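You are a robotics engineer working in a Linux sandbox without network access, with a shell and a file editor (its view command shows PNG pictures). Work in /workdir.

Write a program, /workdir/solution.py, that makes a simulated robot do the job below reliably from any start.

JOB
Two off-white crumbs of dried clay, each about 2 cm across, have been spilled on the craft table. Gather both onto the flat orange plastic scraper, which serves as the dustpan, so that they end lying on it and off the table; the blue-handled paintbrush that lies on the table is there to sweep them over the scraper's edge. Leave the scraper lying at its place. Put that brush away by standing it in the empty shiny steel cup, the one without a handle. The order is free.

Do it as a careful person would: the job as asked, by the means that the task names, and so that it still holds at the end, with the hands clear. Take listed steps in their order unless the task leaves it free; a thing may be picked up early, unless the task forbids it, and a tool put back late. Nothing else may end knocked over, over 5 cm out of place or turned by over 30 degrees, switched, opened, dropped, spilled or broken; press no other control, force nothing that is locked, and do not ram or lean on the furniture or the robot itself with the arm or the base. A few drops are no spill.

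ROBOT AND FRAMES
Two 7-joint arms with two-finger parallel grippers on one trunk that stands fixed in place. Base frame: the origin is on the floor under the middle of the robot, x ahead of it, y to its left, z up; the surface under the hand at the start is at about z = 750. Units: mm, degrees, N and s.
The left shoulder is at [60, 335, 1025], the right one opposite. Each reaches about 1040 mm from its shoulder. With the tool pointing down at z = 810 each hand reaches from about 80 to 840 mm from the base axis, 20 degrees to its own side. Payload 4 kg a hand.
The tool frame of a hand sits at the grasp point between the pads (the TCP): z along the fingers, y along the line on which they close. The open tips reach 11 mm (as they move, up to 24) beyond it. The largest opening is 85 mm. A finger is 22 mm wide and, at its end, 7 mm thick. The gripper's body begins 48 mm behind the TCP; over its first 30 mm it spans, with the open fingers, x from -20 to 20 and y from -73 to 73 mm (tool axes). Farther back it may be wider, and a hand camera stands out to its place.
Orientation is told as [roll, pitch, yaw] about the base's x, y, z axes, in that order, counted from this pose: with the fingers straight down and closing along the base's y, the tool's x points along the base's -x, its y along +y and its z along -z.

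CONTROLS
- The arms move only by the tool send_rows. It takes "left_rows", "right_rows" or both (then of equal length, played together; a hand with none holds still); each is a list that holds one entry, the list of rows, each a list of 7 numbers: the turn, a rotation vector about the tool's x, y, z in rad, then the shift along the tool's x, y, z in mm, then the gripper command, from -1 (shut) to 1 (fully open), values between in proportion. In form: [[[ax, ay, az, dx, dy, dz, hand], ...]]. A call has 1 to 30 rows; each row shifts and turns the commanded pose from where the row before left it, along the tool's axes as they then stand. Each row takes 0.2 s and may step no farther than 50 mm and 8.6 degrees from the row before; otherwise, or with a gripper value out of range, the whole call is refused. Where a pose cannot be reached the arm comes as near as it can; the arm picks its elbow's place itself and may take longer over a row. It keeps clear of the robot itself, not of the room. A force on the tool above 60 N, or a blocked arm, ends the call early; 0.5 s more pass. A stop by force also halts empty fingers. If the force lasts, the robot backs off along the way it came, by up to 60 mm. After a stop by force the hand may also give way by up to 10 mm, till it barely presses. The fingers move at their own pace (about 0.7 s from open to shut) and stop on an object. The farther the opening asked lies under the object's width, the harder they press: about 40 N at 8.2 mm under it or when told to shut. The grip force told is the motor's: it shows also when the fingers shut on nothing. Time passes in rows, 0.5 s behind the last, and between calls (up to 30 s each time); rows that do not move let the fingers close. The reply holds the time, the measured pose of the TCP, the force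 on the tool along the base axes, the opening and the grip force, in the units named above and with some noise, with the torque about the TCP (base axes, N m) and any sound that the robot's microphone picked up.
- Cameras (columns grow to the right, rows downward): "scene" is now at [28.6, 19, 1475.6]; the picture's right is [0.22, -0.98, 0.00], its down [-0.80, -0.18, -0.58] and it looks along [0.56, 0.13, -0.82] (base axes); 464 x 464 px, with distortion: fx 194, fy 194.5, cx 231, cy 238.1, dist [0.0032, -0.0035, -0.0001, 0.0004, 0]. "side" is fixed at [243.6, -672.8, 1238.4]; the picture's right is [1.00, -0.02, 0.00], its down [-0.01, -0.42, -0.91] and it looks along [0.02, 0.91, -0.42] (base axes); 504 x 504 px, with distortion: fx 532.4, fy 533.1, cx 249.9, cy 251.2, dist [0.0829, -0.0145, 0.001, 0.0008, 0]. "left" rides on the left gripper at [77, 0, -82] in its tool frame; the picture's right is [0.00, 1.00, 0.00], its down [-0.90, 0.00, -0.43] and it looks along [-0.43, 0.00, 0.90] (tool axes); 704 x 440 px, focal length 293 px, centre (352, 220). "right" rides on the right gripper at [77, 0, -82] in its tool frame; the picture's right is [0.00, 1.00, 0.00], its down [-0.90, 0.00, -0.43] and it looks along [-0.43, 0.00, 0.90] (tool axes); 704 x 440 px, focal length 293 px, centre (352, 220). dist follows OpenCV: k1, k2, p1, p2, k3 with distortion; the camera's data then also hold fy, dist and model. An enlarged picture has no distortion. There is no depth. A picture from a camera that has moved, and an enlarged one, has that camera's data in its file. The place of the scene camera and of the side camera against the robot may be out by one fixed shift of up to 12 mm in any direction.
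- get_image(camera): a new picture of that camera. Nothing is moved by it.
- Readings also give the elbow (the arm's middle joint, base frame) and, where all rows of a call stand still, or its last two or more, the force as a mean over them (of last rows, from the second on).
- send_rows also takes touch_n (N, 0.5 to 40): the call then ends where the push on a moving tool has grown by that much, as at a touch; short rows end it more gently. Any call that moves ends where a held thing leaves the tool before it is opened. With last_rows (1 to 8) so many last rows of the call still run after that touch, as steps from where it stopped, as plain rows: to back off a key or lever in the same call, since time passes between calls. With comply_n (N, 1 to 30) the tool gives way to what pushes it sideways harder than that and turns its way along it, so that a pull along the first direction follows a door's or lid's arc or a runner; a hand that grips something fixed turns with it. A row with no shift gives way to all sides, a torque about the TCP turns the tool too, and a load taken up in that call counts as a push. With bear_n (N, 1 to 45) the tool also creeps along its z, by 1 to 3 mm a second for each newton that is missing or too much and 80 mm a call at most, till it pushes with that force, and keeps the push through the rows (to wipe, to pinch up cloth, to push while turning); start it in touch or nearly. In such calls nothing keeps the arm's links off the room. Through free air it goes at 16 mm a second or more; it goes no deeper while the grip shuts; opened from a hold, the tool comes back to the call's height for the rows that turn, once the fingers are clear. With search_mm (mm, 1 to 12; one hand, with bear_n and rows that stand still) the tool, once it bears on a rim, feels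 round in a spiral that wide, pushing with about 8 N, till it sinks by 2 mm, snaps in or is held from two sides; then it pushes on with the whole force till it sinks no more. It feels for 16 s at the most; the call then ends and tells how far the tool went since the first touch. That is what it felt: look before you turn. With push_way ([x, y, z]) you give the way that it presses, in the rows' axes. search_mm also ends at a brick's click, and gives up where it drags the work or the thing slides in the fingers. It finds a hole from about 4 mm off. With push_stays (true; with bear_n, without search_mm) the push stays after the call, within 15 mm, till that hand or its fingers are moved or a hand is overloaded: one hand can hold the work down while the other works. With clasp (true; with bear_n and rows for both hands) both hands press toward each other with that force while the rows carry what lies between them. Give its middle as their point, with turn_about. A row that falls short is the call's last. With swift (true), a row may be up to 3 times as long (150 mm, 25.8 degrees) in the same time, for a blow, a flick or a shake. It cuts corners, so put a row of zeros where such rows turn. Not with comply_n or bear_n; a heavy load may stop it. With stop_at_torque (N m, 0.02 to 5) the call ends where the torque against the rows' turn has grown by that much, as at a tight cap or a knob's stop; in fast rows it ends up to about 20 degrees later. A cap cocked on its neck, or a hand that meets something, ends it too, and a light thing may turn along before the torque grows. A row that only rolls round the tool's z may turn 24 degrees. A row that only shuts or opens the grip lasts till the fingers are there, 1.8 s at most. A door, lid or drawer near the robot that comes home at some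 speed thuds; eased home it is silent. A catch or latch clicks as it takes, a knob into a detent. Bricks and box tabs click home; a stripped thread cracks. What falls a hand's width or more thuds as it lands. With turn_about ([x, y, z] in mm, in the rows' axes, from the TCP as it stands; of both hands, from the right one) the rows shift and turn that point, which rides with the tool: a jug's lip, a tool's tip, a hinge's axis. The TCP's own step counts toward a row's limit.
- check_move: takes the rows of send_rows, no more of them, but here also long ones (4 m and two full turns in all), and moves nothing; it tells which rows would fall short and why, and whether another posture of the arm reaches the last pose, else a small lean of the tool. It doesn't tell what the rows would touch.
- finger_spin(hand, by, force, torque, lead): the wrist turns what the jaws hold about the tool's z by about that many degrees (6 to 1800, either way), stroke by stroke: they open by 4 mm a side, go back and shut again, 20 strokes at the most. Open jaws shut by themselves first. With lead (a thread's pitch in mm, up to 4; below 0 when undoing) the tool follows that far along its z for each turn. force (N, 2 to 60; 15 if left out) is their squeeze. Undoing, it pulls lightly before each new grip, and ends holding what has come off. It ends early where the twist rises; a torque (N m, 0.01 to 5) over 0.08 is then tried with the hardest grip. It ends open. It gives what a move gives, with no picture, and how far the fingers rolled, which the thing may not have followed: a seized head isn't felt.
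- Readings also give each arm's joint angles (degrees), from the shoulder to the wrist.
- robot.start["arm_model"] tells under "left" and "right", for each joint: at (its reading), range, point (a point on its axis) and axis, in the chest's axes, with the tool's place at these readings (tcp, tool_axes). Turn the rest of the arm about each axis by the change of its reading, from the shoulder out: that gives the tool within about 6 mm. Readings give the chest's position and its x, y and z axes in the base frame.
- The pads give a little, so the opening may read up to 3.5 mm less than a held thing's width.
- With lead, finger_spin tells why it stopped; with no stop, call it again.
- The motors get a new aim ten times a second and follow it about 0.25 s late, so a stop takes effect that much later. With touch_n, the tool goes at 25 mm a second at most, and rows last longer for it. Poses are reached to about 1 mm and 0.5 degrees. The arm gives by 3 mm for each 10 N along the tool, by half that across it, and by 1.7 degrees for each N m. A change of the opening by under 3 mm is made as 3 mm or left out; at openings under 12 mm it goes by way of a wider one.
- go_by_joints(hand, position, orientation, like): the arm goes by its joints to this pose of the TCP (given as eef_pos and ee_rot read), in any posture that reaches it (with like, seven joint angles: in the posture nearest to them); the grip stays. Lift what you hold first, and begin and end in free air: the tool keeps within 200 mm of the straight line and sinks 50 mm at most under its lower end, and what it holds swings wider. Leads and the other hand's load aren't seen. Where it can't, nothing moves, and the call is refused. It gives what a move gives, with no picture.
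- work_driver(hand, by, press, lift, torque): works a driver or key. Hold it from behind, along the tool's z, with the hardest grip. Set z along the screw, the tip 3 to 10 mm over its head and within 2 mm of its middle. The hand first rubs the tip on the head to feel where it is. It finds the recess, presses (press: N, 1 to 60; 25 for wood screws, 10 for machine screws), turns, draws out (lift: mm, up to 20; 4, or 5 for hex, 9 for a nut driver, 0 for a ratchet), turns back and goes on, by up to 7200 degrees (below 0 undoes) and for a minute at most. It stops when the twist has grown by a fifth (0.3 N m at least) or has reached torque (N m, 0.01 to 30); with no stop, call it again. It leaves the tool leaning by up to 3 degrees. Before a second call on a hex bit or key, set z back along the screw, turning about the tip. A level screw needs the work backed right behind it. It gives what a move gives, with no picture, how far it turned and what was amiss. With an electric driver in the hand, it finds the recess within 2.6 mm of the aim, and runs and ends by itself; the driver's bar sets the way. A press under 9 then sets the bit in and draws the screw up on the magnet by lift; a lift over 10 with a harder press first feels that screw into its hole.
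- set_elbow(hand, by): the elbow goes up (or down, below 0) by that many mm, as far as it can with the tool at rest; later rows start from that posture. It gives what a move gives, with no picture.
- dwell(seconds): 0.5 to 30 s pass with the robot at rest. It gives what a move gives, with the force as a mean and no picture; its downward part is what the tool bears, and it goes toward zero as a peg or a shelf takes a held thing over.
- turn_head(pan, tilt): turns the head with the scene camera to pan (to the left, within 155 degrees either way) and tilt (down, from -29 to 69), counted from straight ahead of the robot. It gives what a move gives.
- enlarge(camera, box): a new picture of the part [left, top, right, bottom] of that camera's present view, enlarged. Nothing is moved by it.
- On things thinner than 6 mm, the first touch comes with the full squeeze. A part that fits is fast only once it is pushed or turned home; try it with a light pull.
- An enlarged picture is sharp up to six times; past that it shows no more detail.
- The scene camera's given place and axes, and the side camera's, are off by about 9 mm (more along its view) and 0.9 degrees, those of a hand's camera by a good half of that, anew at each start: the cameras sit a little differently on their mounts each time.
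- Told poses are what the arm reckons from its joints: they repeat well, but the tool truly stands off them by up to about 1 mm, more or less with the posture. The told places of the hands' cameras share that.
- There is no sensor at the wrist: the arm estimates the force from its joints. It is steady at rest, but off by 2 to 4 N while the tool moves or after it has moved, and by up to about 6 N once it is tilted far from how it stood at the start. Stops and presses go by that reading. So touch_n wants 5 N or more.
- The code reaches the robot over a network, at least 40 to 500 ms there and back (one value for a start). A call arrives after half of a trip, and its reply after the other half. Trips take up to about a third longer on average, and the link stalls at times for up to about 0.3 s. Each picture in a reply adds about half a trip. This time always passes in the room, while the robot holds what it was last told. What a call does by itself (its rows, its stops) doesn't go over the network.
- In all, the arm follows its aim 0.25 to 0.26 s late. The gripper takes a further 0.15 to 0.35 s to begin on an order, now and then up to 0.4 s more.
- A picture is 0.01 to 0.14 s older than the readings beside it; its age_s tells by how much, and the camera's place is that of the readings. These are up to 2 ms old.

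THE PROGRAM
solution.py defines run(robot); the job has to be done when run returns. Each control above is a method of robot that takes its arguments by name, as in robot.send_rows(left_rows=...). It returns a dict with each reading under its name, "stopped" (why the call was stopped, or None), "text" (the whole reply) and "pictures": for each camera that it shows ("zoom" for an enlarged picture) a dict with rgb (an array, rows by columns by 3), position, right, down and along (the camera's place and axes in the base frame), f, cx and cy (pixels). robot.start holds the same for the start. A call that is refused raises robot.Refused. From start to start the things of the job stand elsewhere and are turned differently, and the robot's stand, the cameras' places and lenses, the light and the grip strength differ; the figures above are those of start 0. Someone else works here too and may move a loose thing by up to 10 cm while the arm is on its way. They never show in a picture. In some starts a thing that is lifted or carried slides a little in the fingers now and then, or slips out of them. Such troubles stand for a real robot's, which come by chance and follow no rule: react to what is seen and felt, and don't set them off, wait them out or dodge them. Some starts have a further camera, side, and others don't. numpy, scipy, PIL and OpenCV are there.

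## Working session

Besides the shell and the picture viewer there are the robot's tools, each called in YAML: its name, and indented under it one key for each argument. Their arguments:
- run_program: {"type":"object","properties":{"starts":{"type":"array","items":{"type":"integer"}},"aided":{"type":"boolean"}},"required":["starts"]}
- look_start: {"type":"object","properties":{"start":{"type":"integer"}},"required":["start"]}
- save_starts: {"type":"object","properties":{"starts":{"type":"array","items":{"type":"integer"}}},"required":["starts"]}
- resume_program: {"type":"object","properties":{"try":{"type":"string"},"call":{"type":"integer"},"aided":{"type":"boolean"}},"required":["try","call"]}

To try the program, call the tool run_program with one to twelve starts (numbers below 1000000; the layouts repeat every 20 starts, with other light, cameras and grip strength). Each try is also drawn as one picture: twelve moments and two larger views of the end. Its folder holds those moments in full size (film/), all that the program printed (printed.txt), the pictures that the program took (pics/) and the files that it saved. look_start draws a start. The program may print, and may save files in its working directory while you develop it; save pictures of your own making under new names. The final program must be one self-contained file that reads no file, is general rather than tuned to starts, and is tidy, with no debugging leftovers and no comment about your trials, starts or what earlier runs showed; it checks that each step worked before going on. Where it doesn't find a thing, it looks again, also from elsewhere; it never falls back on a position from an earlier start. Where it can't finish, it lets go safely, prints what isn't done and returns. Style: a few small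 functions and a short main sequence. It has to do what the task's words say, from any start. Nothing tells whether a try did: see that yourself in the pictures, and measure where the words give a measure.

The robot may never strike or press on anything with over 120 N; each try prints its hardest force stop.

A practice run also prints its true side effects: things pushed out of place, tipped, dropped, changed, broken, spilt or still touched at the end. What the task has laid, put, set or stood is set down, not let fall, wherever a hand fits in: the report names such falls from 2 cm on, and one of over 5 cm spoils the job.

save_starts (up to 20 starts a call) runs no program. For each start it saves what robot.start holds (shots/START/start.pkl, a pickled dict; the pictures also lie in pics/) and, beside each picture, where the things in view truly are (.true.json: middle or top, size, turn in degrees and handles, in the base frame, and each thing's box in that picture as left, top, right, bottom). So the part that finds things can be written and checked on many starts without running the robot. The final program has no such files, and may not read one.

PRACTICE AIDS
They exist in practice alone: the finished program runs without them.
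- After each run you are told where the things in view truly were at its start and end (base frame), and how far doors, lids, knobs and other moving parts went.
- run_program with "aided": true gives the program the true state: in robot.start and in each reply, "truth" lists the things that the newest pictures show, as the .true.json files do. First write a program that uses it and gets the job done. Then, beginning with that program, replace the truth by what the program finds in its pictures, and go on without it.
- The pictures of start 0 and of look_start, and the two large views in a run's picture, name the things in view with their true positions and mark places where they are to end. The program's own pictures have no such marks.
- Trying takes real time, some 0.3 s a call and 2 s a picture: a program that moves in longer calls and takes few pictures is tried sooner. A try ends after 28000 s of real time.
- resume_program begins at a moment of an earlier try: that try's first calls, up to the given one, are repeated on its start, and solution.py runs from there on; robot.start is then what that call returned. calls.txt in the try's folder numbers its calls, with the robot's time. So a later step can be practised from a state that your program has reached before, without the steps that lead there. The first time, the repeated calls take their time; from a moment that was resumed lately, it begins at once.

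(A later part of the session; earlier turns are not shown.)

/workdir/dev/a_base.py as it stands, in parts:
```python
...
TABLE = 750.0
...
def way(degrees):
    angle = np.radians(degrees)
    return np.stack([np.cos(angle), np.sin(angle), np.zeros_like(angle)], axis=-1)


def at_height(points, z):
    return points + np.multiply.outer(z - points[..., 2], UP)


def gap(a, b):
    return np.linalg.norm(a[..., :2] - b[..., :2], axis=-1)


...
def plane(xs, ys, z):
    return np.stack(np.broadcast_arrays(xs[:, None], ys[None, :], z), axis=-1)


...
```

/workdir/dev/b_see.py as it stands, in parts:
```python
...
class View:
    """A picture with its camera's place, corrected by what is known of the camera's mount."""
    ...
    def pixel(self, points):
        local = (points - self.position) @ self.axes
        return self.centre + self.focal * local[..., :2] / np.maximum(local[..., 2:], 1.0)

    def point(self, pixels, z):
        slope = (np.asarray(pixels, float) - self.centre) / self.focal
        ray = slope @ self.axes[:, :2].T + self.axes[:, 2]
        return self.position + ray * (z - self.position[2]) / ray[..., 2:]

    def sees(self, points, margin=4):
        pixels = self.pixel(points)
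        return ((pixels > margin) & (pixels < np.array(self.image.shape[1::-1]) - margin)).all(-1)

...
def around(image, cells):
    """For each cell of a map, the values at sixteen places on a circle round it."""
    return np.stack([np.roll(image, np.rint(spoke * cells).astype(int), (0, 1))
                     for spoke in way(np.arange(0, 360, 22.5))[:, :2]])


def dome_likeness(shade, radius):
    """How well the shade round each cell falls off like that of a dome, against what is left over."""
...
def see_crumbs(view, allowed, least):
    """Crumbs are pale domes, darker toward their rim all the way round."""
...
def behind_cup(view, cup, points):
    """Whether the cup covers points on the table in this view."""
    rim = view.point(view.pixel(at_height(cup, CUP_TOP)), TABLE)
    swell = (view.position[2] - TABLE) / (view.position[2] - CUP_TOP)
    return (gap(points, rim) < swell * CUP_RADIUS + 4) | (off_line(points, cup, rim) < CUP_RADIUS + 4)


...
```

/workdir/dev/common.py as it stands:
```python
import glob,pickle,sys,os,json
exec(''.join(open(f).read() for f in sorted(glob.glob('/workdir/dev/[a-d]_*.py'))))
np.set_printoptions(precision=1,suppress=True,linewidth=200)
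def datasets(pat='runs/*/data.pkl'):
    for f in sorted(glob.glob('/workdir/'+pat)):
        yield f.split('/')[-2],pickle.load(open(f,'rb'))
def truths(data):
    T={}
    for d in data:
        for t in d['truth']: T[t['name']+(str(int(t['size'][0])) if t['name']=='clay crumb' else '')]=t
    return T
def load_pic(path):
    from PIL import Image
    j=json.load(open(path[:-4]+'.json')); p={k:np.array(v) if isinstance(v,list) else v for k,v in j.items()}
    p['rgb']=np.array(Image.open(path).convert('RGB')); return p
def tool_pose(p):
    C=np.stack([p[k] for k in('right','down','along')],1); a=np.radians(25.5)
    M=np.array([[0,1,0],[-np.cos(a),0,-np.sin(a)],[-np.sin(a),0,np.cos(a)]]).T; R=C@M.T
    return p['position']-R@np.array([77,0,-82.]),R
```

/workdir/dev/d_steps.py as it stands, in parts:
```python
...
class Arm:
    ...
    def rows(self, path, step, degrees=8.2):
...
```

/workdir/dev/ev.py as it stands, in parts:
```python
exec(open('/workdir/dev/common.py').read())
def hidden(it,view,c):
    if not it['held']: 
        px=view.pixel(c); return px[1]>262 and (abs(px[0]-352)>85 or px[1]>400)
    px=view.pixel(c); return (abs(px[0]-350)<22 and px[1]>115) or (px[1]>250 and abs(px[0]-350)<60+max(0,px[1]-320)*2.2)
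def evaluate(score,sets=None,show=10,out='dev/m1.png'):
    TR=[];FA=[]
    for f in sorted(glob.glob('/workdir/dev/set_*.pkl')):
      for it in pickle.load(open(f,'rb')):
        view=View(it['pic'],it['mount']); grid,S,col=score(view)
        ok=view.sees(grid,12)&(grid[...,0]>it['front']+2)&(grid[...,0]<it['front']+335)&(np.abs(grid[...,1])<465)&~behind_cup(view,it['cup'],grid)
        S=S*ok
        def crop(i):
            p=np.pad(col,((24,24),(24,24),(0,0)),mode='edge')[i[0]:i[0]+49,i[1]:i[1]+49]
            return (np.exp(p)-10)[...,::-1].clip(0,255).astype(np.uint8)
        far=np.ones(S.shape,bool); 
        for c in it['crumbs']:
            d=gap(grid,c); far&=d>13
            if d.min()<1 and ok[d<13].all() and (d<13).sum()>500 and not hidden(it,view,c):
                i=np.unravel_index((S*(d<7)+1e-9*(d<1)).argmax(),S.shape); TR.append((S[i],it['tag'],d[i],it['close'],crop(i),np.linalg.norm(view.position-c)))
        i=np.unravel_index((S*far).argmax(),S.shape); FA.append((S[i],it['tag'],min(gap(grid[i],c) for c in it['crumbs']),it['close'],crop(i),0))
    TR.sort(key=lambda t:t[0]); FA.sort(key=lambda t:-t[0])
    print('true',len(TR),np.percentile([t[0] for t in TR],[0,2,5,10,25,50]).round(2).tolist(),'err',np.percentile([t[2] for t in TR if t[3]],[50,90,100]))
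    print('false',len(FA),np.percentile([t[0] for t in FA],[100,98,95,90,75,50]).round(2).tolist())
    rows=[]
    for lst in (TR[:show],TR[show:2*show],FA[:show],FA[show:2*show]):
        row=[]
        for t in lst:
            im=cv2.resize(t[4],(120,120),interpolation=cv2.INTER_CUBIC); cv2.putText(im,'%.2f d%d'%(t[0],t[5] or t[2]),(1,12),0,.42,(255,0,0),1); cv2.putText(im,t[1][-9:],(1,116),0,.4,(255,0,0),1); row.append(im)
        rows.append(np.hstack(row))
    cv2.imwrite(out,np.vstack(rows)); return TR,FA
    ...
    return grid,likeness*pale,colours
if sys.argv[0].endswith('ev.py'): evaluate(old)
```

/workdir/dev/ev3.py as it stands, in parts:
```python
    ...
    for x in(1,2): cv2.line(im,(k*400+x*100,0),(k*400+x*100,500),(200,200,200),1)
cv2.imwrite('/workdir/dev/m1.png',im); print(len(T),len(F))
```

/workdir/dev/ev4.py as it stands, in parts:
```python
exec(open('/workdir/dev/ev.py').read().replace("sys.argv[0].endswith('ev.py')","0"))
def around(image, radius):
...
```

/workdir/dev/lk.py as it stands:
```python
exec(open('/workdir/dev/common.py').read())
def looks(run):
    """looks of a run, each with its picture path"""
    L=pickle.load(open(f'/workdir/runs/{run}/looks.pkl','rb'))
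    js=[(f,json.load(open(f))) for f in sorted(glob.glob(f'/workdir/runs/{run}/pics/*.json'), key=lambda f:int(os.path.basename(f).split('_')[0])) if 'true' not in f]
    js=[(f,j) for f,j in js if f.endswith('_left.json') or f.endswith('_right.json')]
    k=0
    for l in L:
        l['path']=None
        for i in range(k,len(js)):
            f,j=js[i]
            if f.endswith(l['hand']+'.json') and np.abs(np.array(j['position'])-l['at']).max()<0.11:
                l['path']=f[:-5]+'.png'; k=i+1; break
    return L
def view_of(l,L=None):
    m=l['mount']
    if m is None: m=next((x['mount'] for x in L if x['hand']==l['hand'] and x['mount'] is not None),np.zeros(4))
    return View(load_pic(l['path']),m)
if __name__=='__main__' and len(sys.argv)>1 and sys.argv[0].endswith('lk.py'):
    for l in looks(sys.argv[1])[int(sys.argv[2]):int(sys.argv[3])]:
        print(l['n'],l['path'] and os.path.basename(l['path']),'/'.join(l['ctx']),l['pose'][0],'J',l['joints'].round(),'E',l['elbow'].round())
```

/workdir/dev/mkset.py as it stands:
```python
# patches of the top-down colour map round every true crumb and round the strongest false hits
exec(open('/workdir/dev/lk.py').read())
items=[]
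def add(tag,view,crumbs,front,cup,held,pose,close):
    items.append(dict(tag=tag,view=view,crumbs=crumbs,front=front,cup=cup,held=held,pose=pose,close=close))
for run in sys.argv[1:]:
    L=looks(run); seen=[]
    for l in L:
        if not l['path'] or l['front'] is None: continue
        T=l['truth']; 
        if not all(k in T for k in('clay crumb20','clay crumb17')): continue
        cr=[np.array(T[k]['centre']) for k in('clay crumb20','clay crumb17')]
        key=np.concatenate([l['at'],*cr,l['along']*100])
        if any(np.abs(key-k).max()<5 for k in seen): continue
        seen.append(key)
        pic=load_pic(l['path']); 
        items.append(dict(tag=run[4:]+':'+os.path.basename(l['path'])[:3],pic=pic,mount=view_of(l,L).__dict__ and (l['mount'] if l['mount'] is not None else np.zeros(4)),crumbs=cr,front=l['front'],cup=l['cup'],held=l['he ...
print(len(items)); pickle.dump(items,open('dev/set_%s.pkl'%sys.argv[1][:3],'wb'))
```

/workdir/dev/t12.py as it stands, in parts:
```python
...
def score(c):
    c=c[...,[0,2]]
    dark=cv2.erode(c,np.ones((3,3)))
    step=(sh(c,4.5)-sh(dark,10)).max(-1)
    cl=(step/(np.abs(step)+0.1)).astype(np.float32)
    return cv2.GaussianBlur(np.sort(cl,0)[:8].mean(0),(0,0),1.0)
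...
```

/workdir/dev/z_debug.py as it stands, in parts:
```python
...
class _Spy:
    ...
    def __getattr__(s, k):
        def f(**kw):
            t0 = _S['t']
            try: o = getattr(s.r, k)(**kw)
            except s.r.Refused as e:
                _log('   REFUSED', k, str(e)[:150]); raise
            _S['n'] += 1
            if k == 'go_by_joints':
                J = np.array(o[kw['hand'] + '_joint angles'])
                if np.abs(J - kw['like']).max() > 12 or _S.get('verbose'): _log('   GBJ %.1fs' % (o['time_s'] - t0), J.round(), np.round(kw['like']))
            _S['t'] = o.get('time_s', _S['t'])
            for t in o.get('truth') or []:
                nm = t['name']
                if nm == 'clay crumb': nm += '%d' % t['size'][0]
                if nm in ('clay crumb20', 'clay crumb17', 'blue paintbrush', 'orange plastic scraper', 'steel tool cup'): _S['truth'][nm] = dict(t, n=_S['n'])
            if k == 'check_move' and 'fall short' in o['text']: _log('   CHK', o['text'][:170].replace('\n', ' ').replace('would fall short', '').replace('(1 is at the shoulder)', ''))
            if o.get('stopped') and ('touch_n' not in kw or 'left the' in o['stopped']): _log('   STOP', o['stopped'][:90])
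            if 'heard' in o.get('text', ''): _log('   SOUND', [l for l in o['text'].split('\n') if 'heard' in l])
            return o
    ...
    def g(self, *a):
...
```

```bash
cd /workdir; for s in 1 12; do echo == $s; grep -v "pick_up\|lay_down" runs/021_start$s/log.txt | cut -c1-150 | head -48; done
```

```text
== 1
  7 #2    GBJ 11.1s [ 63.   5.  14. 111.  23.  50. -62.] [ 51.   6.   0. 110.   0.  51. -65.]
 18 #4    GBJ 2.9s [ 22.  -8.  -1. 124.  14.  42. -32.] [ 25.  -8.   0. 124.   0.  43. -34.]
 24 #8    GBJ 5.2s [ 66.   6.  18. 111.  22.  50. -62.] [ 51.   6.   0. 110.   0.  51. -65.]
 30 #10    GBJ 2.9s [ 23.  -8.  -0. 124.  15.  42. -33.] [ 25.  -8.   0. 124.   0.  43. -34.]
 36 #13 survey  (181,-54) (276,0) | T (278,3) (184,-51) S318,-196,87
 71 #36 sweep r 377,-63>372,-180 s1 r0  (69,-51) (277,1) m40.0 | T (278,3) (69,-50) S318,-196,87
 78 #44 sweep r 369,-178>361,-273 s1 r0  (-26,-45) (277,1) m40.0 | T (278,3) (-24,-44) S318,-196,87
 87 #52 sweep r 358,-272>317,-267 s-1 r0  (-21,-4) (277,14) m40.0 | T (278,3) (-23,-2) S318,-196,87
 97 #56 sweep_over_edge c95 r 315,-266>310,-228 s1 r-35 !! a crumb is not where it was
103 #60    GBJ 4.8s [ 66.   5.  17. 111.  23.  50. -62.] [ 51.   6.   0. 110.   0.  51. -65.]
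108 #62    GBJ 2.9s [ 22.  -8.  -1. 124.  14.  42. -32.] [ 25.  -8.   0. 124.   0.  43. -34.]
114 #66    GBJ 5.1s [ 66.   5.  18. 111.  23.  49. -62.] [ 51.   6.   0. 110.   0.  51. -65.]
119 #68    GBJ 2.9s [ 22.  -8.  -1. 124.  14.  42. -32.] [ 25.  -8.   0. 124.   0.  43. -34.]
126 #71 survey  (279,3) (-22,-3) m40.0 | T (278,3) (-23,-2) S318,-196,87
158 #87    ENTRY C r s1 r-35 i1  T (280,3) (-21,-2) S318,-198,87 ->  T (281,3) (16,8 t144) S318,-199,87
169 #90 sweep_over_edge c95 r 317,-266>310,-227 s1 r-35  (278,3) (24,5) | T (281,3) (16,8 t144) S318,-199,87
202 #115 sweep r 310,-219>317,-203 s1 r30  (282,6) (18,8) m40.0 | T (281,3) (16,8 t144) S318,-199,87
208 #123 sweep r 307,-230>317,-207 s1 r30  (283,4) (37,0) m40.0 | T (281,3) (39,1 t148) S318,-199,87
221 #131 sweep r 327,33>336,-72 s1 r0  (177,-10) (37,0) m40.0 | T (176,-10) (39,1 t148) S318,-199,87
229 #139 sweep r 335,-72>372,-180 s1 r0  (69,-52) (39,3) m40.0 | T (70,-51) (39,1 t148) S318,-199,87
235 #142 sweep r 371,-180>362,-275 s-1 r30 !! a crumb is not where it was
241 #146    GBJ 9.9s [ 66.   5.  18. 111.  23.  49. -62.] [ 51.   6.   0. 110.   0.  51. -65.]
251 #148    GBJ 2.9s [ 22.  -8.  -1. 124.  14.  42. -32.] [ 25.  -8.   0. 124.   0.  43. -34.]
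258 #152    GBJ 5.1s [ 68.   5.  19. 111.  22.  50. -62.] [ 51.   6.   0. 110.   0.  51. -65.]
263 #154    GBJ 2.9s [ 22.  -8.  -1. 124.  14.  42. -31.] [ 25.  -8.   0. 124.   0.  43. -34.]
269 #157 survey  (70,-51) (40,1) m40.0 | T (70,-51) (39,1 t148) S318,-199,87
292 #167 sweep r 370,-180>363,-275 s-1 r30  (-27,-49) (39,-0) m40.0 | T (-26,-48) (39,1 t148) S318,-199,87
302 #175 sweep r 362,-278>317,-271 s-1 r0  (-24,-7) (37,2) m40.0 | T (-25,-4) (39,1 t148) S318,-199,87
311 #179 sweep_over_edge c192 r 317,-272>312,-230 s1 r-35 !! a crumb is not where it was
317 #183    GBJ 5.0s [ 70.   5.  21. 111.  22.  49. -62.] [ 51.   6.   0. 110.   0.  51. -65.]
322 #185    GBJ 2.9s [ 23.  -8.  -0. 124.  14.  42. -32.] [ 25.  -8.   0. 124.   0.  43. -34.]
329 #189    GBJ 5.2s [ 67.   5.  18. 111.  23.  49. -62.] [ 51.   6.   0. 110.   0.  51. -65.]
334 #191    GBJ 2.9s [ 22.  -8.  -1. 124.  14.  42. -32.] [ 25.  -8.   0. 124.   0.  43. -34.]
340 #194 survey  (-27,-4) (40,1) m40.0 | T (-25,-4) (39,1 t148) S318,-199,87
357 #198 sweep_over_edge c116 r 318,-272>311,-228 s1 r-35  (-22,-5) (38,-1) m40.0 | T (-25,-4) (39,1 t148) S318,-199,87
377 #213    ENTRY A r s1 r-35 i0  T (-25,-3) (38,1 t148) S319,-199,87 ->  T (-21,0) (39,2 t148) S319,-200,87
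387 #216 sweep_over_edge c155 r 319,-266>311,-227 s1 r-35 !! a crumb is not where it was
393 #220    GBJ 5.7s [ 64.   5.  14. 111.  23.  50. -62.] [ 51.   6.   0. 110.   0.  51. -65.]
399 #222    GBJ 2.9s [ 22.  -8.  -2. 124.  15.  42. -33.] [ 25.  -8.   0. 124.   0.  43. -34.]
405 #226    GBJ 5.2s [ 67.   5.  18. 111.  23.  50. -62.] [ 51.   6.   0. 110.   0.  51. -65.]
410 #228    GBJ 2.9s [ 22.  -8.  -1. 124.  14.  42. -32.] [ 25.  -8.   0. 124.   0.  43. -34.]
417 #231 survey  (-21,-0) (41,1) | T (-21,0) (39,2 t148) S319,-200,87
473 #268    ENTRY B r s1 r-35 i0  T (-20,0) (39,1 t148) S319,-201,87 ->  T (22,19 t91) (39,2 t148) S320,-202,87
483 #271 sweep_over_edge c119 r 316,-269>313,-231 s1 r-35 !! a crumb is not where it was
489 #275    GBJ 4.7s [ 64.   5.  15. 111.  23.  50. -62.] [ 51.   6.   0. 110.   0.  51. -65.]
494 #277    GBJ 2.9s [ 22.  -8.  -1. 124.  14.  42. -31.] [ 25.  -8.   0. 124.   0.  43. -34.]
500 #281    GBJ 5.2s [ 66.   6.  18. 111.  23.  50. -62.] [ 51.   6.   0. 110.   0.  51. -65.]
505 #283    GBJ 2.9s [ 22.  -8.  -1. 124.  14.  42. -32.] [ 25.  -8.   0. 124.   0.  43. -34.]
== 12
  8 #2    GBJ 11.7s [ 68.   5.  18. 111.  23.  49. -62.] [ 51.   6.   0. 110.   0.  51. -65.]
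 19 #4    GBJ 3.7s [ 22.  -8.  -1. 124.  14.  42. -32.] [ 25.  -8.   0. 124.   0.  43. -34.]
 27 #8    GBJ 6.0s [ 67.   6.  18. 111.  22.  50. -62.] [ 51.   6.   0. 110.   0.  51. -65.]
 33 #10    GBJ 3.7s [ 22.  -8.  -1. 124.  14.  42. -31.] [ 25.  -8.   0. 124.   0.  43. -34.]
 37 #12    GBJ 4.4s [ -5. -10.  12. 125.  -8.  42.  23.] [-18. -10.   0. 125.   0.  41.  25.]
 42 #14    GBJ 7.3s [-29. -11.  11. 126. -19.  47.  51.] [-41. -11.   0. 126.   0.  48.  54.]
 49 #15    GBJ 5.2s [ 30.  -6. -17. 121.  22.  49. -60.] [ 50.  -6.   0. 122.   0.  50. -64.]
 58 #19    GBJ 4.7s [-28. -11.  11. 126. -18.  47.  51.] [-41. -11.   0. 126.   0.  48.  54.]
 63 #21    GBJ 7.2s [ 28.  -6. -19. 122.  22.  48. -59.] [ 50.  -6.   0. 122.   0.  50. -64.]
 74 #25    GBJ 4.8s [-28. -11.  12. 126. -18.  47.  50.] [-41. -11.   0. 126.   0.  48.  54.]
 88 #28    GBJ 6.5s [ 62.  16.  15.  98.  19.  52. -58.] [ 51.  16.   0.  97.   0.  53. -63.]
 94 #30    GBJ 3.1s [ 37.   2.   8. 115.  17.  43. -40.] [ 31.   2.   0. 114.   0.  44. -43.]
101 #34    GBJ 5.0s [ 61.  16.  14.  98.  19.  52. -58.] [ 51.  16.   0.  97.   0.  53. -63.]
106 #36    GBJ 3.0s [ 35.   2.   5. 115.  18.  43. -41.] [ 31.   2.   0. 114.   0.  44. -43.]
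113 #39 survey  (-517,-110) (-225,-185) | T (-516,-112) (-224,-186) S324,-356,-122
186 #83 sweep r 308,-25>348,-144 s1 r0  (-517,-110) (-148,-86) m39.5 | T (-516,-112) (-148,-90) S324,-356,-122
196 #91 sweep r 352,-142>348,-180 s1 r0  (-517,-110) (-114,-72) m39.5 | T (-516,-112) (-115,-75) S324,-356,-122
207 #99 sweep r 346,-178>361,-296 s1 r0  (-517,-114) (-21,-1) m39.5 | T (-516,-112) (-21,-3) S324,-356,-122
274 #137    ENTRY C l s1 r-18 i1  T (-515,-113) (-21,-4) S325,-356,-122 ->  T (-515,-113) (13,8 t153) S325,-356,-122
283 #140 sweep_over_edge c74 l 359,-297>343,-332 s1 r-18  (-516,-118) (13,8) | T (-516,-112) (12,9 t153) S324,-356,-122
323 #169 sweep l 349,-330>324,-355 s1 r-30  (-517,-111) (46,2) m39.8 | T (-516,-112) (48,-1 t153) S324,-356,-122
340 #180 sweep l 527,182>492,108 s1 r30  (-433,-99) (46,2) m39.8 | T (-434,-102) (48,-1 t153) S324,-356,-122
356 #191 sweep l 493,105>456,0 s1 r0  (-324,-71) (46,2) m39.8 | T (-325,-73) (48,-1 t153) S324,-356,-122
366 #199 sweep l 459,-1>420,-108 s1 r0  (-213,-49) (46,2) m39.8 | T (-214,-51) (48,-1 t153) S324,-356,-122
376 #207 sweep l 419,-108>384,-180 s1 r0  (-134,-43) (46,2) m39.8 | T (-134,-43) (48,-1 t153) S324,-356,-122
390 #215 sweep l 382,-178>362,-297 s-1 r0 !! a crumb is not where it was
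397 #218    REFUSED go_by_joints it found no way there; nothing moved
405 #222    GBJ 3.8s [ 19.  -8.  -4. 124.  14.  42. -32.] [ 25.  -8.   0. 124.   0.  43. -34.]
413 #226    GBJ 6.1s [ 67.   5.  18. 111.  22.  50. -62.] [ 51.   6.   0. 110.   0.  51. -65.]
419 #228    GBJ 3.9s [ 22.  -8.  -2. 124.  14.  42. -32.] [ 25.  -8.   0. 124.   0.  43. -34.]
427 #232    GBJ 7.2s [-29. -11.  11. 126. -19.  47.  50.] [-41. -11.   0. 126.   0.  48.  54.]
435 #233    GBJ 5.3s [ 31.  -6. -16. 122.  22.  49. -60.] [ 50.  -6.   0. 122.   0.  50. -64.]
444 #237    GBJ 4.9s [-28. -11.  12. 126. -19.  47.  51.] [-41. -11.   0. 126.   0.  48.  54.]
449 #239    GBJ 7.2s [ 29.  -6. -18. 122.  22.  49. -60.] [ 50.  -6.   0. 122.   0.  50. -64.]
460 #243    GBJ 4.6s [-29. -11.  11. 126. -19.  47.  51.] [-41. -11.   0. 126.   0.  48.  54.]
473 #246    GBJ 6.5s [ 62.  16.  14.  98.  19.  51. -59.] [ 51.  16.   0.  97.   0.  53. -63.]
479 #248    GBJ 2.9s [ 35.   2.   5. 114.  18.  44. -41.] [ 31.   2.   0. 114.   0.  44. -43.]
486 #252    GBJ 4.7s [ 60.  16.  12.  98.  20.  52. -59.] [ 51.  16.   0.  97.   0.  53. -63.]
491 #254    GBJ 2.8s [ 36.   2.   6. 115.  18.  43. -41.] [ 31.   2.   0. 114.   0.  44. -43.]
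498 #257 survey  (-25,6) (49,-0) m39.8 | T (-24,7) (48,-1 t153) S324,-356,-122
532 #273    ENTRY A l s1 r-18 i0  T (-25,6) (47,-1 t153) S324,-357,-122 ->  T (-17,9) (47,-1 t153) S324,-357,-122
539 #276 sweep_over_edge c69 l 365,-296>339,-329 s1 r-18  (-17,10) (45,2) | T (-17,9) (47,-1 t153) S324,-357,-122
591 #312    ENTRY B l s1 r-35 i0  T (-17,9) (47,-1 t153) S324,-357,-122 ->  T (-19,11) (47,-2 t153) S325,-357,-122
599 #315 sweep_over_edge c86 l 366,-306>340,-330 s1 r-35  (-20,14) (44,2) | T (-19,11) (47,-2 t153) S325,-357,-122
640 #344 sweep l 370,-306>361,-298 s1 r30  (-22,1) (44,2) m40.5 | T (-20,-0) (47,-2 t153) S325,-357,-122
664 #359    ENTRY C l s1 r-18 i0  T (-20,-0) (47,-2 t153) S325,-357,-122 ->  T (13,7 t153) (47,-2 t153) S325,-357,-122
672 #362 sweep_over_edge c71 l 360,-297>342,-332 s1 r-18  (10,9) (46,1) | T (13,8 t153) (48,-1 t153) S324,-357,-122
676 #365 crumbs_are_aboard l True (13,5) (48,-2) | T (13,8 t153) (48,-1 t153) S324,-357,-122
```

```bash
cd /workdir && for s in 6 15; do echo == $s; grep -v "^ *File\|^    " runs/021_start$s/log.txt | grep -v "survey" | cut -c1-150 | head -42; done
```

```text
== 6
  0 #1    GBJ 6.8s [ -5. -10.  12. 125.  -8.  41.  23.] [-18. -10.   0. 125.   0.  41.  25.]
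  7 #2    GBJ 10.8s [ 63.   6.  14. 111.  23.  50. -63.] [ 51.   6.   0. 110.   0.  51. -65.]
 18 #4    GBJ 2.9s [ 22.  -8.  -1. 124.  14.  42. -31.] [ 25.  -8.   0. 124.   0.  43. -34.]
 24 #8    GBJ 5.2s [ 66.   5.  17. 111.  23.  50. -62.] [ 51.   6.   0. 110.   0.  51. -65.]
 29 #10    GBJ 2.9s [ 22.  -8.  -0. 124.  14.  42. -31.] [ 25.  -8.   0. 124.   0.  43. -34.]
 65 #31 pick_up r G115/0  
 77 #41 lay_down r  
 92 #58 pick_up r G63/0  m39.2
103 #66 sweep r 238,38>250,-72 s1 r0  (-18,112) (-66,305) m39.2 | T (-17,115) (-63,310) S278,-201,-18
113 #73 lay_down l  
138 #89 pick_up l G63/0  m40.2
146 #97 sweep l 250,-71>210,-179 s1 r0  (-20,-1) (-69,306) m40.2 | T (-22,-1) (-63,310) S278,-201,-18
166 #112    ENTRY C l s-1 r0 i0  T (-22,-1) (-63,310) S278,-201,-18 ->  T (26,-15 t104) (-65,310) S280,-202,-18
172 #115 sweep_over_edge c72 l 212,-180>247,-194 s-1 r0  (31,-10) (-66,308) | T (26,-14 t104) (-65,311) S280,-203,-18
182 #122 lay_down l  
195 #136 pick_up l G63/0  m39.8
197 #139 sweep l 262,-206>214,-252 s1 r0  (24,-12) (-62,310) m39.8 | T (26,-14 t104) (-65,311) S280,-203,-18
203 #143    GBJ 3.5s [ 65.   5.  16. 111.  23.  49. -62.] [ 51.   6.   0. 110.   0.  51. -65.]
207 #145    GBJ 2.9s [ 22.  -8.  -1. 124.  14.  42. -32.] [ 25.  -8.   0. 124.   0.  43. -34.]
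213 #149    GBJ 5.1s [ 67.   5.  18. 111.  22.  49. -62.] [ 51.   6.   0. 110.   0.  51. -65.]
218 #151    GBJ 2.9s [ 23.  -8.  -0. 124.  14.  42. -32.] [ 25.  -8.   0. 124.   0.  43. -34.]
225 #155    GBJ 8.3s [-28. -11.  11. 126. -19.  47.  50.] [-41. -11.   0. 126.   0.  48.  54.]
233 #156    GBJ 4.9s [ 30.  -6. -17. 122.  22.  49. -59.] [ 50.  -6.   0. 122.   0.  50. -64.]
241 #160    GBJ 3.8s [-28. -11.  12. 126. -19.  47.  51.] [-41. -11.   0. 126.   0.  48.  54.]
245 #162    GBJ 6.4s [ 33.  -6. -15. 122.  22.  49. -60.] [ 50.  -6.   0. 122.   0.  50. -64.]
255 #166    GBJ 3.9s [-29. -11.  11. 126. -19.  47.  51.] [-41. -11.   0. 126.   0.  48.  54.]
276 #176 sweep l 253,-203>274,-200 s-1 r0  (-60,309) (50,-11) m39.8 | T (49,-15 t115) (-61,311) S282,-201,-17
278 #179 sweep l 282,-211>214,-252 s1 r0  (-60,309) (49,-17) m39.8 | T (49,-15 t115) (-61,311) S282,-201,-17
285 #187 sweep l 278,-216>214,-252 s1 r0  (-60,309) (-7,-67) m39.8 | T (-3,-66 t114) (-61,311) S282,-201,-17
290 #190 sweep l 210,-249>214,-183 s1 r0  (-64,310) (-2,-64) | T (-3,-66 t114) (-61,311) S282,-201,-17
306 #198 lay_down l  
320 #212 pick_up l G63/0  m39.0
330 #220 sweep l 217,-248>214,-252 s1 r0  (-60,309) (-8,-68) | T (-6,-66 t127) (-61,311) S282,-201,-17
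340 #227 lay_down l  
354 #241 pick_up l G63/0  m40.5
359 #244 sweep l 209,-250>214,-183 s1 r0  (-64,310) (-5,-64) | T (-6,-66 t127) (-61,311) S282,-201,-17
375 #252 lay_down l  
389 #266 pick_up l G63/0  m39.2
403 #275 sweep l 214,-248>216,-185 s1 r0 !! a crumb is not where it was
409 #279    GBJ 7.8s [ 64.   5.  14. 111.  23.  50. -62.] [ 51.   6.   0. 110.   0.  51. -65.]
416 #281    GBJ 2.9s [ 22.  -8.  -1. 124.  14.  42. -32.] [ 25.  -8.   0. 124.   0.  43. -34.]
423 #285    GBJ 5.1s [ 68.   5.  20. 111.  23.  49. -62.] [ 51.   6.   0. 110.   0.  51. -65.]
== 15
  7 #2    GBJ 11.3s [ 63.   6.  14. 111.  23.  50. -63.] [ 51.   6.   0. 110.   0.  51. -65.]
 18 #4    GBJ 3.5s [ 24.  -8.   1. 124.  14.  42. -32.] [ 25.  -8.   0. 124.   0.  43. -34.]
 26 #8    GBJ 5.7s [ 67.   5.  18. 111.  22.  50. -62.] [ 51.   6.   0. 110.   0.  51. -65.]
 32 #10    GBJ 3.4s [ 23.  -8.  -1. 124.  15.  42. -33.] [ 25.  -8.   0. 124.   0.  43. -34.]
 71 #31 pick_up l G63/0  m39.2
 71 #31 sweep l 331,-295>444,-324 s-1 r30 !! the left arm cannot get to a pose
 82 #34 sweep l 331,-295>444,-324 s-1 r30 !! the left arm cannot get to a pose
 94 #42 sweep l 331,-295>408,-252 s-1 r0  (-341,-17) (-133,-48) m39.2 | T (-339,-16) (-131,-44) S507,-402,-70
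106 #50 sweep l 403,-249>488,-336 s-1 r30  (-339,-14) (-25,13) m39.2 | T (-339,-16) (-26,12) S507,-402,-70
106 #51    CHK left hand : row 5, 6, 7, 8, 9, 10, 11 (row 5: joint 4 at its end ; short by 2.0 mm and 3.0 degrees; another posture of the arm reach
106 #52    CHK left hand : row 5, 6, 7, 8, 9, 10, 11, 12, 13 (row 5: joint 4 at its end ; short by 3.0 mm and 11.0 degrees; another posture of the 
106 #53    CHK left hand : row 4, 5, 6, 7, 8, 9, 10, 11, 12, 13 (row 4: joint 4 at its end ; short by 1.0 mm and 5.0 degrees; another posture of th
106 #54    CHK left hand : row 4, 5, 6, 7, 8, 9, 10, 11, 12, 13, 14, 15 (row 4: joint 4 at its end ; short by 3.0 mm and 13.0 degrees; another post
106 #54 sweep_over_edge c83 l 492,-329>496,-372 s1 r-35 !! the left arm cannot get to a pose
121 #59 sweep_over_edge c83 l 492,-329>496,-372 s1 r-35 !! the left arm was stopped: it fell short
127 #63    GBJ 3.5s [ 66.   5.  17. 111.  23.  49. -62.] [ 51.   6.   0. 110.   0.  51. -65.]
131 #65    GBJ 3.3s [ 22.  -8.  -1. 124.  14.  42. -32.] [ 25.  -8.   0. 124.   0.  43. -34.]
138 #69    GBJ 5.6s [ 68.   5.  19. 111.  23.  50. -62.] [ 51.   6.   0. 110.   0.  51. -65.]
144 #71    GBJ 3.4s [ 23.  -8.  -0. 124.  14.  42. -31.] [ 25.  -8.   0. 124.   0.  43. -34.]
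165 #78 sweep_over_edge c82 l 496,-327>500,-373 s1 r-35 !! a crumb is not where it was
172 #82    GBJ 3.4s [ 65.   5.  16. 111.  23.  50. -63.] [ 51.   6.   0. 110.   0.  51. -65.]
175 #84    GBJ 3.5s [ 23.  -8.  -0. 124.  14.  42. -32.] [ 25.  -8.   0. 124.   0.  43. -34.]
183 #88    GBJ 5.7s [ 67.   5.  18. 111.  22.  50. -61.] [ 51.   6.   0. 110.   0.  51. -65.]
188 #90    GBJ 3.5s [ 24.  -8.   0. 124.  15.  42. -32.] [ 25.  -8.   0. 124.   0.  43. -34.]
216 #101 lay_down l  
233 #115 pick_up l G63/0  m39.8
238 #118 sweep_over_edge c82 l 496,-327>501,-373 s1 r-35 !! a crumb is not where it was
245 #122    GBJ 3.6s [ 66.   5.  17. 111.  23.  49. -62.] [ 51.   6.   0. 110.   0.  51. -65.]
249 #124    GBJ 3.6s [ 22.  -8.  -2. 124.  14.  42. -32.] [ 25.  -8.   0. 124.   0.  43. -34.]
256 #128    GBJ 5.6s [ 67.   5.  19. 111.  22.  50. -61.] [ 51.   6.   0. 110.   0.  51. -65.]
262 #130    GBJ 3.5s [ 22.  -8.  -1. 124.  14.  42. -31.] [ 25.  -8.   0. 124.   0.  43. -34.]
285 #137 sweep_over_edge c82 l 496,-327>500,-373 s1 r-35 !! a crumb is not where it was
292 #141    GBJ 3.5s [ 66.   5.  17. 111.  23.  50. -62.] [ 51.   6.   0. 110.   0.  51. -65.]
295 #143    GBJ 3.5s [ 22.  -8.  -1. 124.  14.  42. -32.] [ 25.  -8.   0. 124.   0.  43. -34.]
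303 #147    GBJ 5.9s [ 68.   5.  19. 111.  23.  50. -62.] [ 51.   6.   0. 110.   0.  51. -65.]
309 #149    GBJ 3.4s [ 22.  -8.  -1. 124.  14.  42. -32.] [ 25.  -8.   0. 124.   0.  43. -34.]
332 #156 sweep_over_edge c82 l 496,-327>500,-373 s1 r-35 !! a crumb is not where it was
338 #160    GBJ 3.4s [ 65.   5.  16. 111.  23.  50. -62.] [ 51.   6.   0. 110.   0.  51. -65.]
342 #162    GBJ 3.4s [ 24.  -8.  -0. 124.  15.  42. -33.] [ 25.  -8.   0. 124.   0.  43. -34.]
349 #166    GBJ 5.7s [ 67.   5.  18. 111.  22.  50. -62.] [ 51.   6.   0. 110.   0.  51. -65.]
355 #168    GBJ 3.4s [ 22.  -8.  -1. 124.  14.  42. -31.] [ 25.  -8.   0. 124.   0.  43. -34.]
383 #179 lay_down l  
```

```bash
cd /workdir && sed -i "s/if np.abs(J - kw\['like'\]).max() > 12 or/if np.abs(J - kw['like']).max() > 28 or/" dev/z_debug.py && cat > dev/fail.py <<'EOF'
# crops of the looks given as run:n with detections; args run:n[,n..]
exec(open('/workdir/dev/lk.py').read())
out=[]
for a in sys.argv[1:]:
    run,ns=a.split(':'); L=looks(run)
    for n in map(int,ns.split(',')):
        l=[x for x in L if x['n']<=n][-1]; view=view_of(l,L); im=cv2.imread(l['path'])
        found=see_crumbs(view,lambda g:g[...,0]>l['front']+2,0.5)
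        T=[np.array(l['truth'][k]['centre']) for k in('clay crumb20','clay crumb17') if k in l['truth']]
        for s,p in found:
            u=view.pixel(p).astype(int); cv2.putText(im,'%.1f'%s,(int(u[0])-10,int(u[1])+4),0,.4,(0,0,255),1)
        for c in l['crumbs']: u=view.pixel(at_height(c,757.)).astype(int); cv2.circle(im,(int(u[0]),int(u[1])),26,(0,200,0),1)
        im=im[40:290,190:510].copy(); cv2.putText(im,'%s #%d %s'%(run[4:],l['n'],l['ctx'][-1][:12]),(2,12),0,.42,(255,0,0),1); out.append(im)
while len(out)%4: out.append(out[0]*0)
cv2.imwrite('/workdir/dev/m1.png',np.vstack([np.hstack(out[i:i+4]) for i in range(0,len(out),4)]))
EOF
python dev/fail.py 021_start1:56,142,179,216,271 021_start12:215 021_start15:78,118 021_start6:112,139,176,275
```

```text
(no output)
```

View /workdir/dev/m1.png

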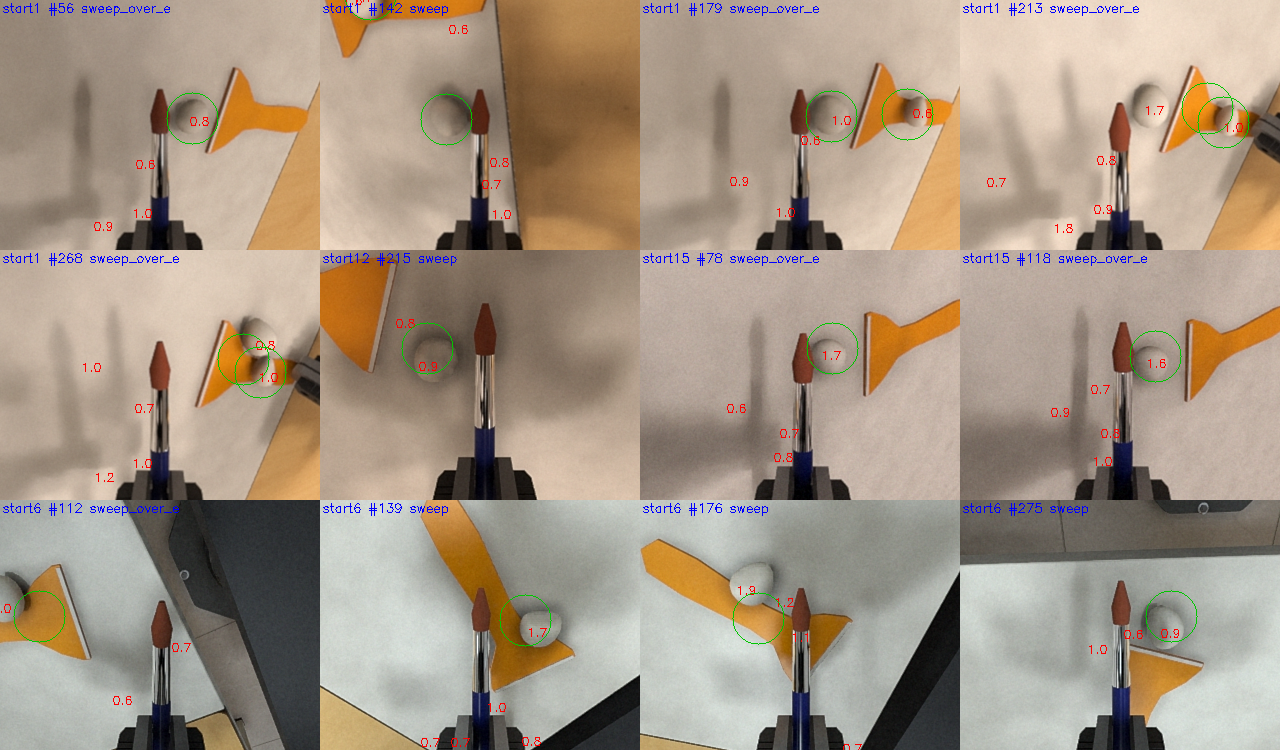

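```bash
cd /workdir && python dev/mkset.py 021_start1 021_start6 021_start12 021_start15 && cat > dev/mkpatch.py <<'EOF'
# top-down patches (+-56 mm, 0.5 mm cells) round each visible true crumb
exec(open('/workdir/dev/ev.py').read().replace("sys.argv[0].endswith('ev.py')","0"))
P=[]
for f in sorted(glob.glob('/workdir/dev/set_*.pkl')):
  for it in pickle.load(open(f,'rb')):
    view=View(it['pic'],it['mount'])
    for k,c in enumerate(it['crumbs']):
        d=np.linalg.norm(view.position-c)
        if not view.sees(c,25) or hidden(it,view,c) or behind_cup(view,it['cup'],c) or gap(c,view.point(view.centre,TABLE))>0.8*(view.position[2]-TABLE) or (it['close'] and d>260): continue
        grid=plane(c[0]+np.arange(-56,56.1,.5),c[1]+np.arange(-56,56.1,.5),TABLE+7)
        ok=view.sees(grid,12)&(grid[...,0]>it['front']+2)&(grid[...,0]<it['front']+345)&~behind_cup(view,it['cup'],grid)
        P.append(dict(tag=it['tag'],col=view.colours(grid).astype(np.float16),ok=ok,other=(it['crumbs'][1-k]-c)[:2],close=it['close'],d=d,held=it['held'],px=view.pixel(grid[::8,::8])))
pickle.dump(P,open('/workdir/dev/patches.pkl','wb')); print(len(P),sum(p['close'] for p in P))
EOF
python dev/mkpatch.py; cat > dev/evp.py <<'EOF'
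exec(open('/workdir/dev/common.py').read())
P=pickle.load(open('/workdir/dev/patches.pkl','rb'))
def evalp(score,step=1,show=None,close=None):
    TR=[];FA=[]
    for p in P:
        if close is not None and p['close']!=close: continue
        col=p['col'].astype(np.float32); S=score(col); n=S.shape[0]; ax=np.linspace(-56,56,n); X,Y=np.meshgrid(ax,ax,indexing='ij')
        S=S*(cv2.resize(p['ok'].astype(np.uint8),(n,n))>0)*(np.maximum(abs(X),abs(Y))<43); d=np.hypot(X,Y)
        def crop(i):
            a,b=(int(v*224/(n-1)) for v in i); q=np.pad(col,((40,40),(40,40),(0,0)),mode='edge')[a:a+81,b:b+81]
            return (np.exp(q)-10)[...,::-1].clip(0,255).astype(np.uint8)
        i=np.unravel_index((S*(d<7)+1e-9*(d<1)).argmax(),S.shape); TR.append((S[i],p['tag'],d[i],p['close'],crop(i),p['d']))
        far=(d>13)&(np.hypot(X-p['other'][0],Y-p['other'][1])>13)
        i=np.unravel_index((S*far).argmax(),S.shape); FA.append((S[i],p['tag'],d[i],p['close'],crop(i),0))
    t,f=np.array([x[0] for x in TR]),np.array([x[0] for x in FA])
    print('true',np.percentile(t,[0,1,3,10,50]).round(2).tolist(),'false',np.percentile(f,[100,99,97,90,50]).round(2).tolist(),'lost',int((f>t).sum()),'of',len(t),'err',np.percentile([x[2] for x in TR],[50,90,99]))
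    if show:
        TR.sort(key=lambda t:t[0]); FA.sort(key=lambda t:-t[0]); rows=[]
        for lst in (TR[:10],TR[10:20],FA[:10],FA[10:20]):
            row=[]
            for t in lst:
                im=cv2.resize(t[4],(120,120),interpolation=cv2.INTER_CUBIC); cv2.putText(im,'%.2f d%d'%(t[0],t[5] or t[2]),(1,12),0,.42,(255,0,0),1); cv2.putText(im,t[1][-9:],(1,116),0,.4,(255,0,0),1); row.append(im)
            rows.append(np.hstack(row))
        cv2.imwrite('/workdir/dev/m1.png',np.vstack(rows))
def cur(col):
    colours=cv2.GaussianBlur(col[::2,::2],(0,0),.8); shade=colours[...,1:].mean(axis=2)
    dome = np.max([dome_likeness(shade - shade.mean(), r) for r in (8, 9.5, 11)], axis=0)
    drops = around(shade, 4) - np.min([around(shade, r) for r in (7, 8.5, 10, 11.5)], axis=0)
    return dome*np.clip(np.sort(drops, axis=0)[:6].mean(axis=0) / 0.07, 0, 1)
EOF
cat > dev/e1.py <<'EOF'
exec(open('/workdir/dev/evp.py').read())
def shift(im,v): return cv2.warpAffine(im,np.float32([[1,0,-v[1]],[0,1,-v[0]]]),im.shape[::-1],borderMode=cv2.BORDER_REPLICATE)
def edge(col,blur=1.2,c=0.02,ori=1.0,tol=1,keep=1.0,n=24):
    shade=cv2.GaussianBlur(col[...,1:].mean(axis=2),(0,0),blur)
    gx,gy=(g[::2,::2]*2 for g in np.gradient(shade)); E=[]
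    for u in way(np.arange(0,360,360/n)):
        e=np.maximum(np.abs(gx*u[0]+gy*u[1])-ori*np.abs(gx*u[1]-gy*u[0]),0); e=e/(e+c)
        E.append([shift(e,u*r) for r in np.arange(7,12.1,1)])
    E=np.array(E); out=[]
    for k in range(tol,6-tol):
        s=np.sort(E[:,k-tol:k+tol+1].max(axis=1),axis=0); out.append(s[:int(n*keep)].mean(axis=0))
    return np.max(out,axis=0)
evalp(cur,close=True)
for kw in (dict(),dict(keep=.6),dict(ori=2.),dict(c=.01,ori=2.),dict(c=.04,ori=2.),dict(ori=2.,keep=.6),dict(ori=2.,tol=0),dict(ori=2.,blur=2.0)):
    print(kw,end=' '); evalp(lambda c:edge(c,**kw),close=True)
evalp(lambda c:edge(c,ori=2.,keep=.6),close=True,show=1)
EOF
time python dev/e1.py
```

```text
207
285 188
true [0.0, -0.0, 0.29, 1.33, 2.51] false [1.73, 1.63, 1.46, 1.19, 0.62] lost 13 of 188 err [2.  4.  6.3]
{} true [0.58, 0.61, 0.65, 0.69, 0.79] false [0.82, 0.79, 0.76, 0.71, 0.62] lost 8 of 188 err [1.4 5.  6.7]
{'keep': 0.6} true [0.44, 0.48, 0.52, 0.6, 0.74] false [0.73, 0.7, 0.65, 0.57, 0.42] lost 7 of 188 err [1.4 4.5 6.7]
{'ori': 2.0} true [0.44, 0.48, 0.53, 0.59, 0.72] false [0.69, 0.67, 0.6, 0.55, 0.46] lost 6 of 188 err [1.4 5.5 6.7]
{'c': 0.01, 'ori': 2.0} true [0.55, 0.6, 0.63, 0.7, 0.83] false [0.75, 0.72, 0.67, 0.62, 0.53] lost 3 of 188 err [1.4 4.6 6.7]
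{'c': 0.04, 'ori': 2.0} true [0.33, 0.39, 0.42, 0.47, 0.59] false [0.61, 0.59, 0.52, 0.46, 0.38] lost 9 of 188 err [1.4 5.5 6.7]
{'ori': 2.0, 'keep': 0.6} true [0.25, 0.3, 0.36, 0.45, 0.65] false [0.51, 0.48, 0.4, 0.34, 0.22] lost 5 of 188 err [1.4 5.2 6.7]
{'ori': 2.0, 'tol': 0} true [0.34, 0.4, 0.44, 0.5, 0.64] false [0.63, 0.6, 0.54, 0.48, 0.39] lost 7 of 188 err [1.4 4.6 6.3]
{'ori': 2.0, 'blur': 2.0} true [0.4, 0.45, 0.48, 0.55, 0.68] false [0.64, 0.63, 0.59, 0.53, 0.44] lost 10 of 188 err [1.4 5.2 6.7]
true [0.25, 0.3, 0.36, 0.45, 0.65] false [0.51, 0.48, 0.4, 0.34, 0.22] lost 5 of 188 err [1.4 5.2 6.7]
real	1m1.087s
user	0m58.758s
sys	0m2.508s
```

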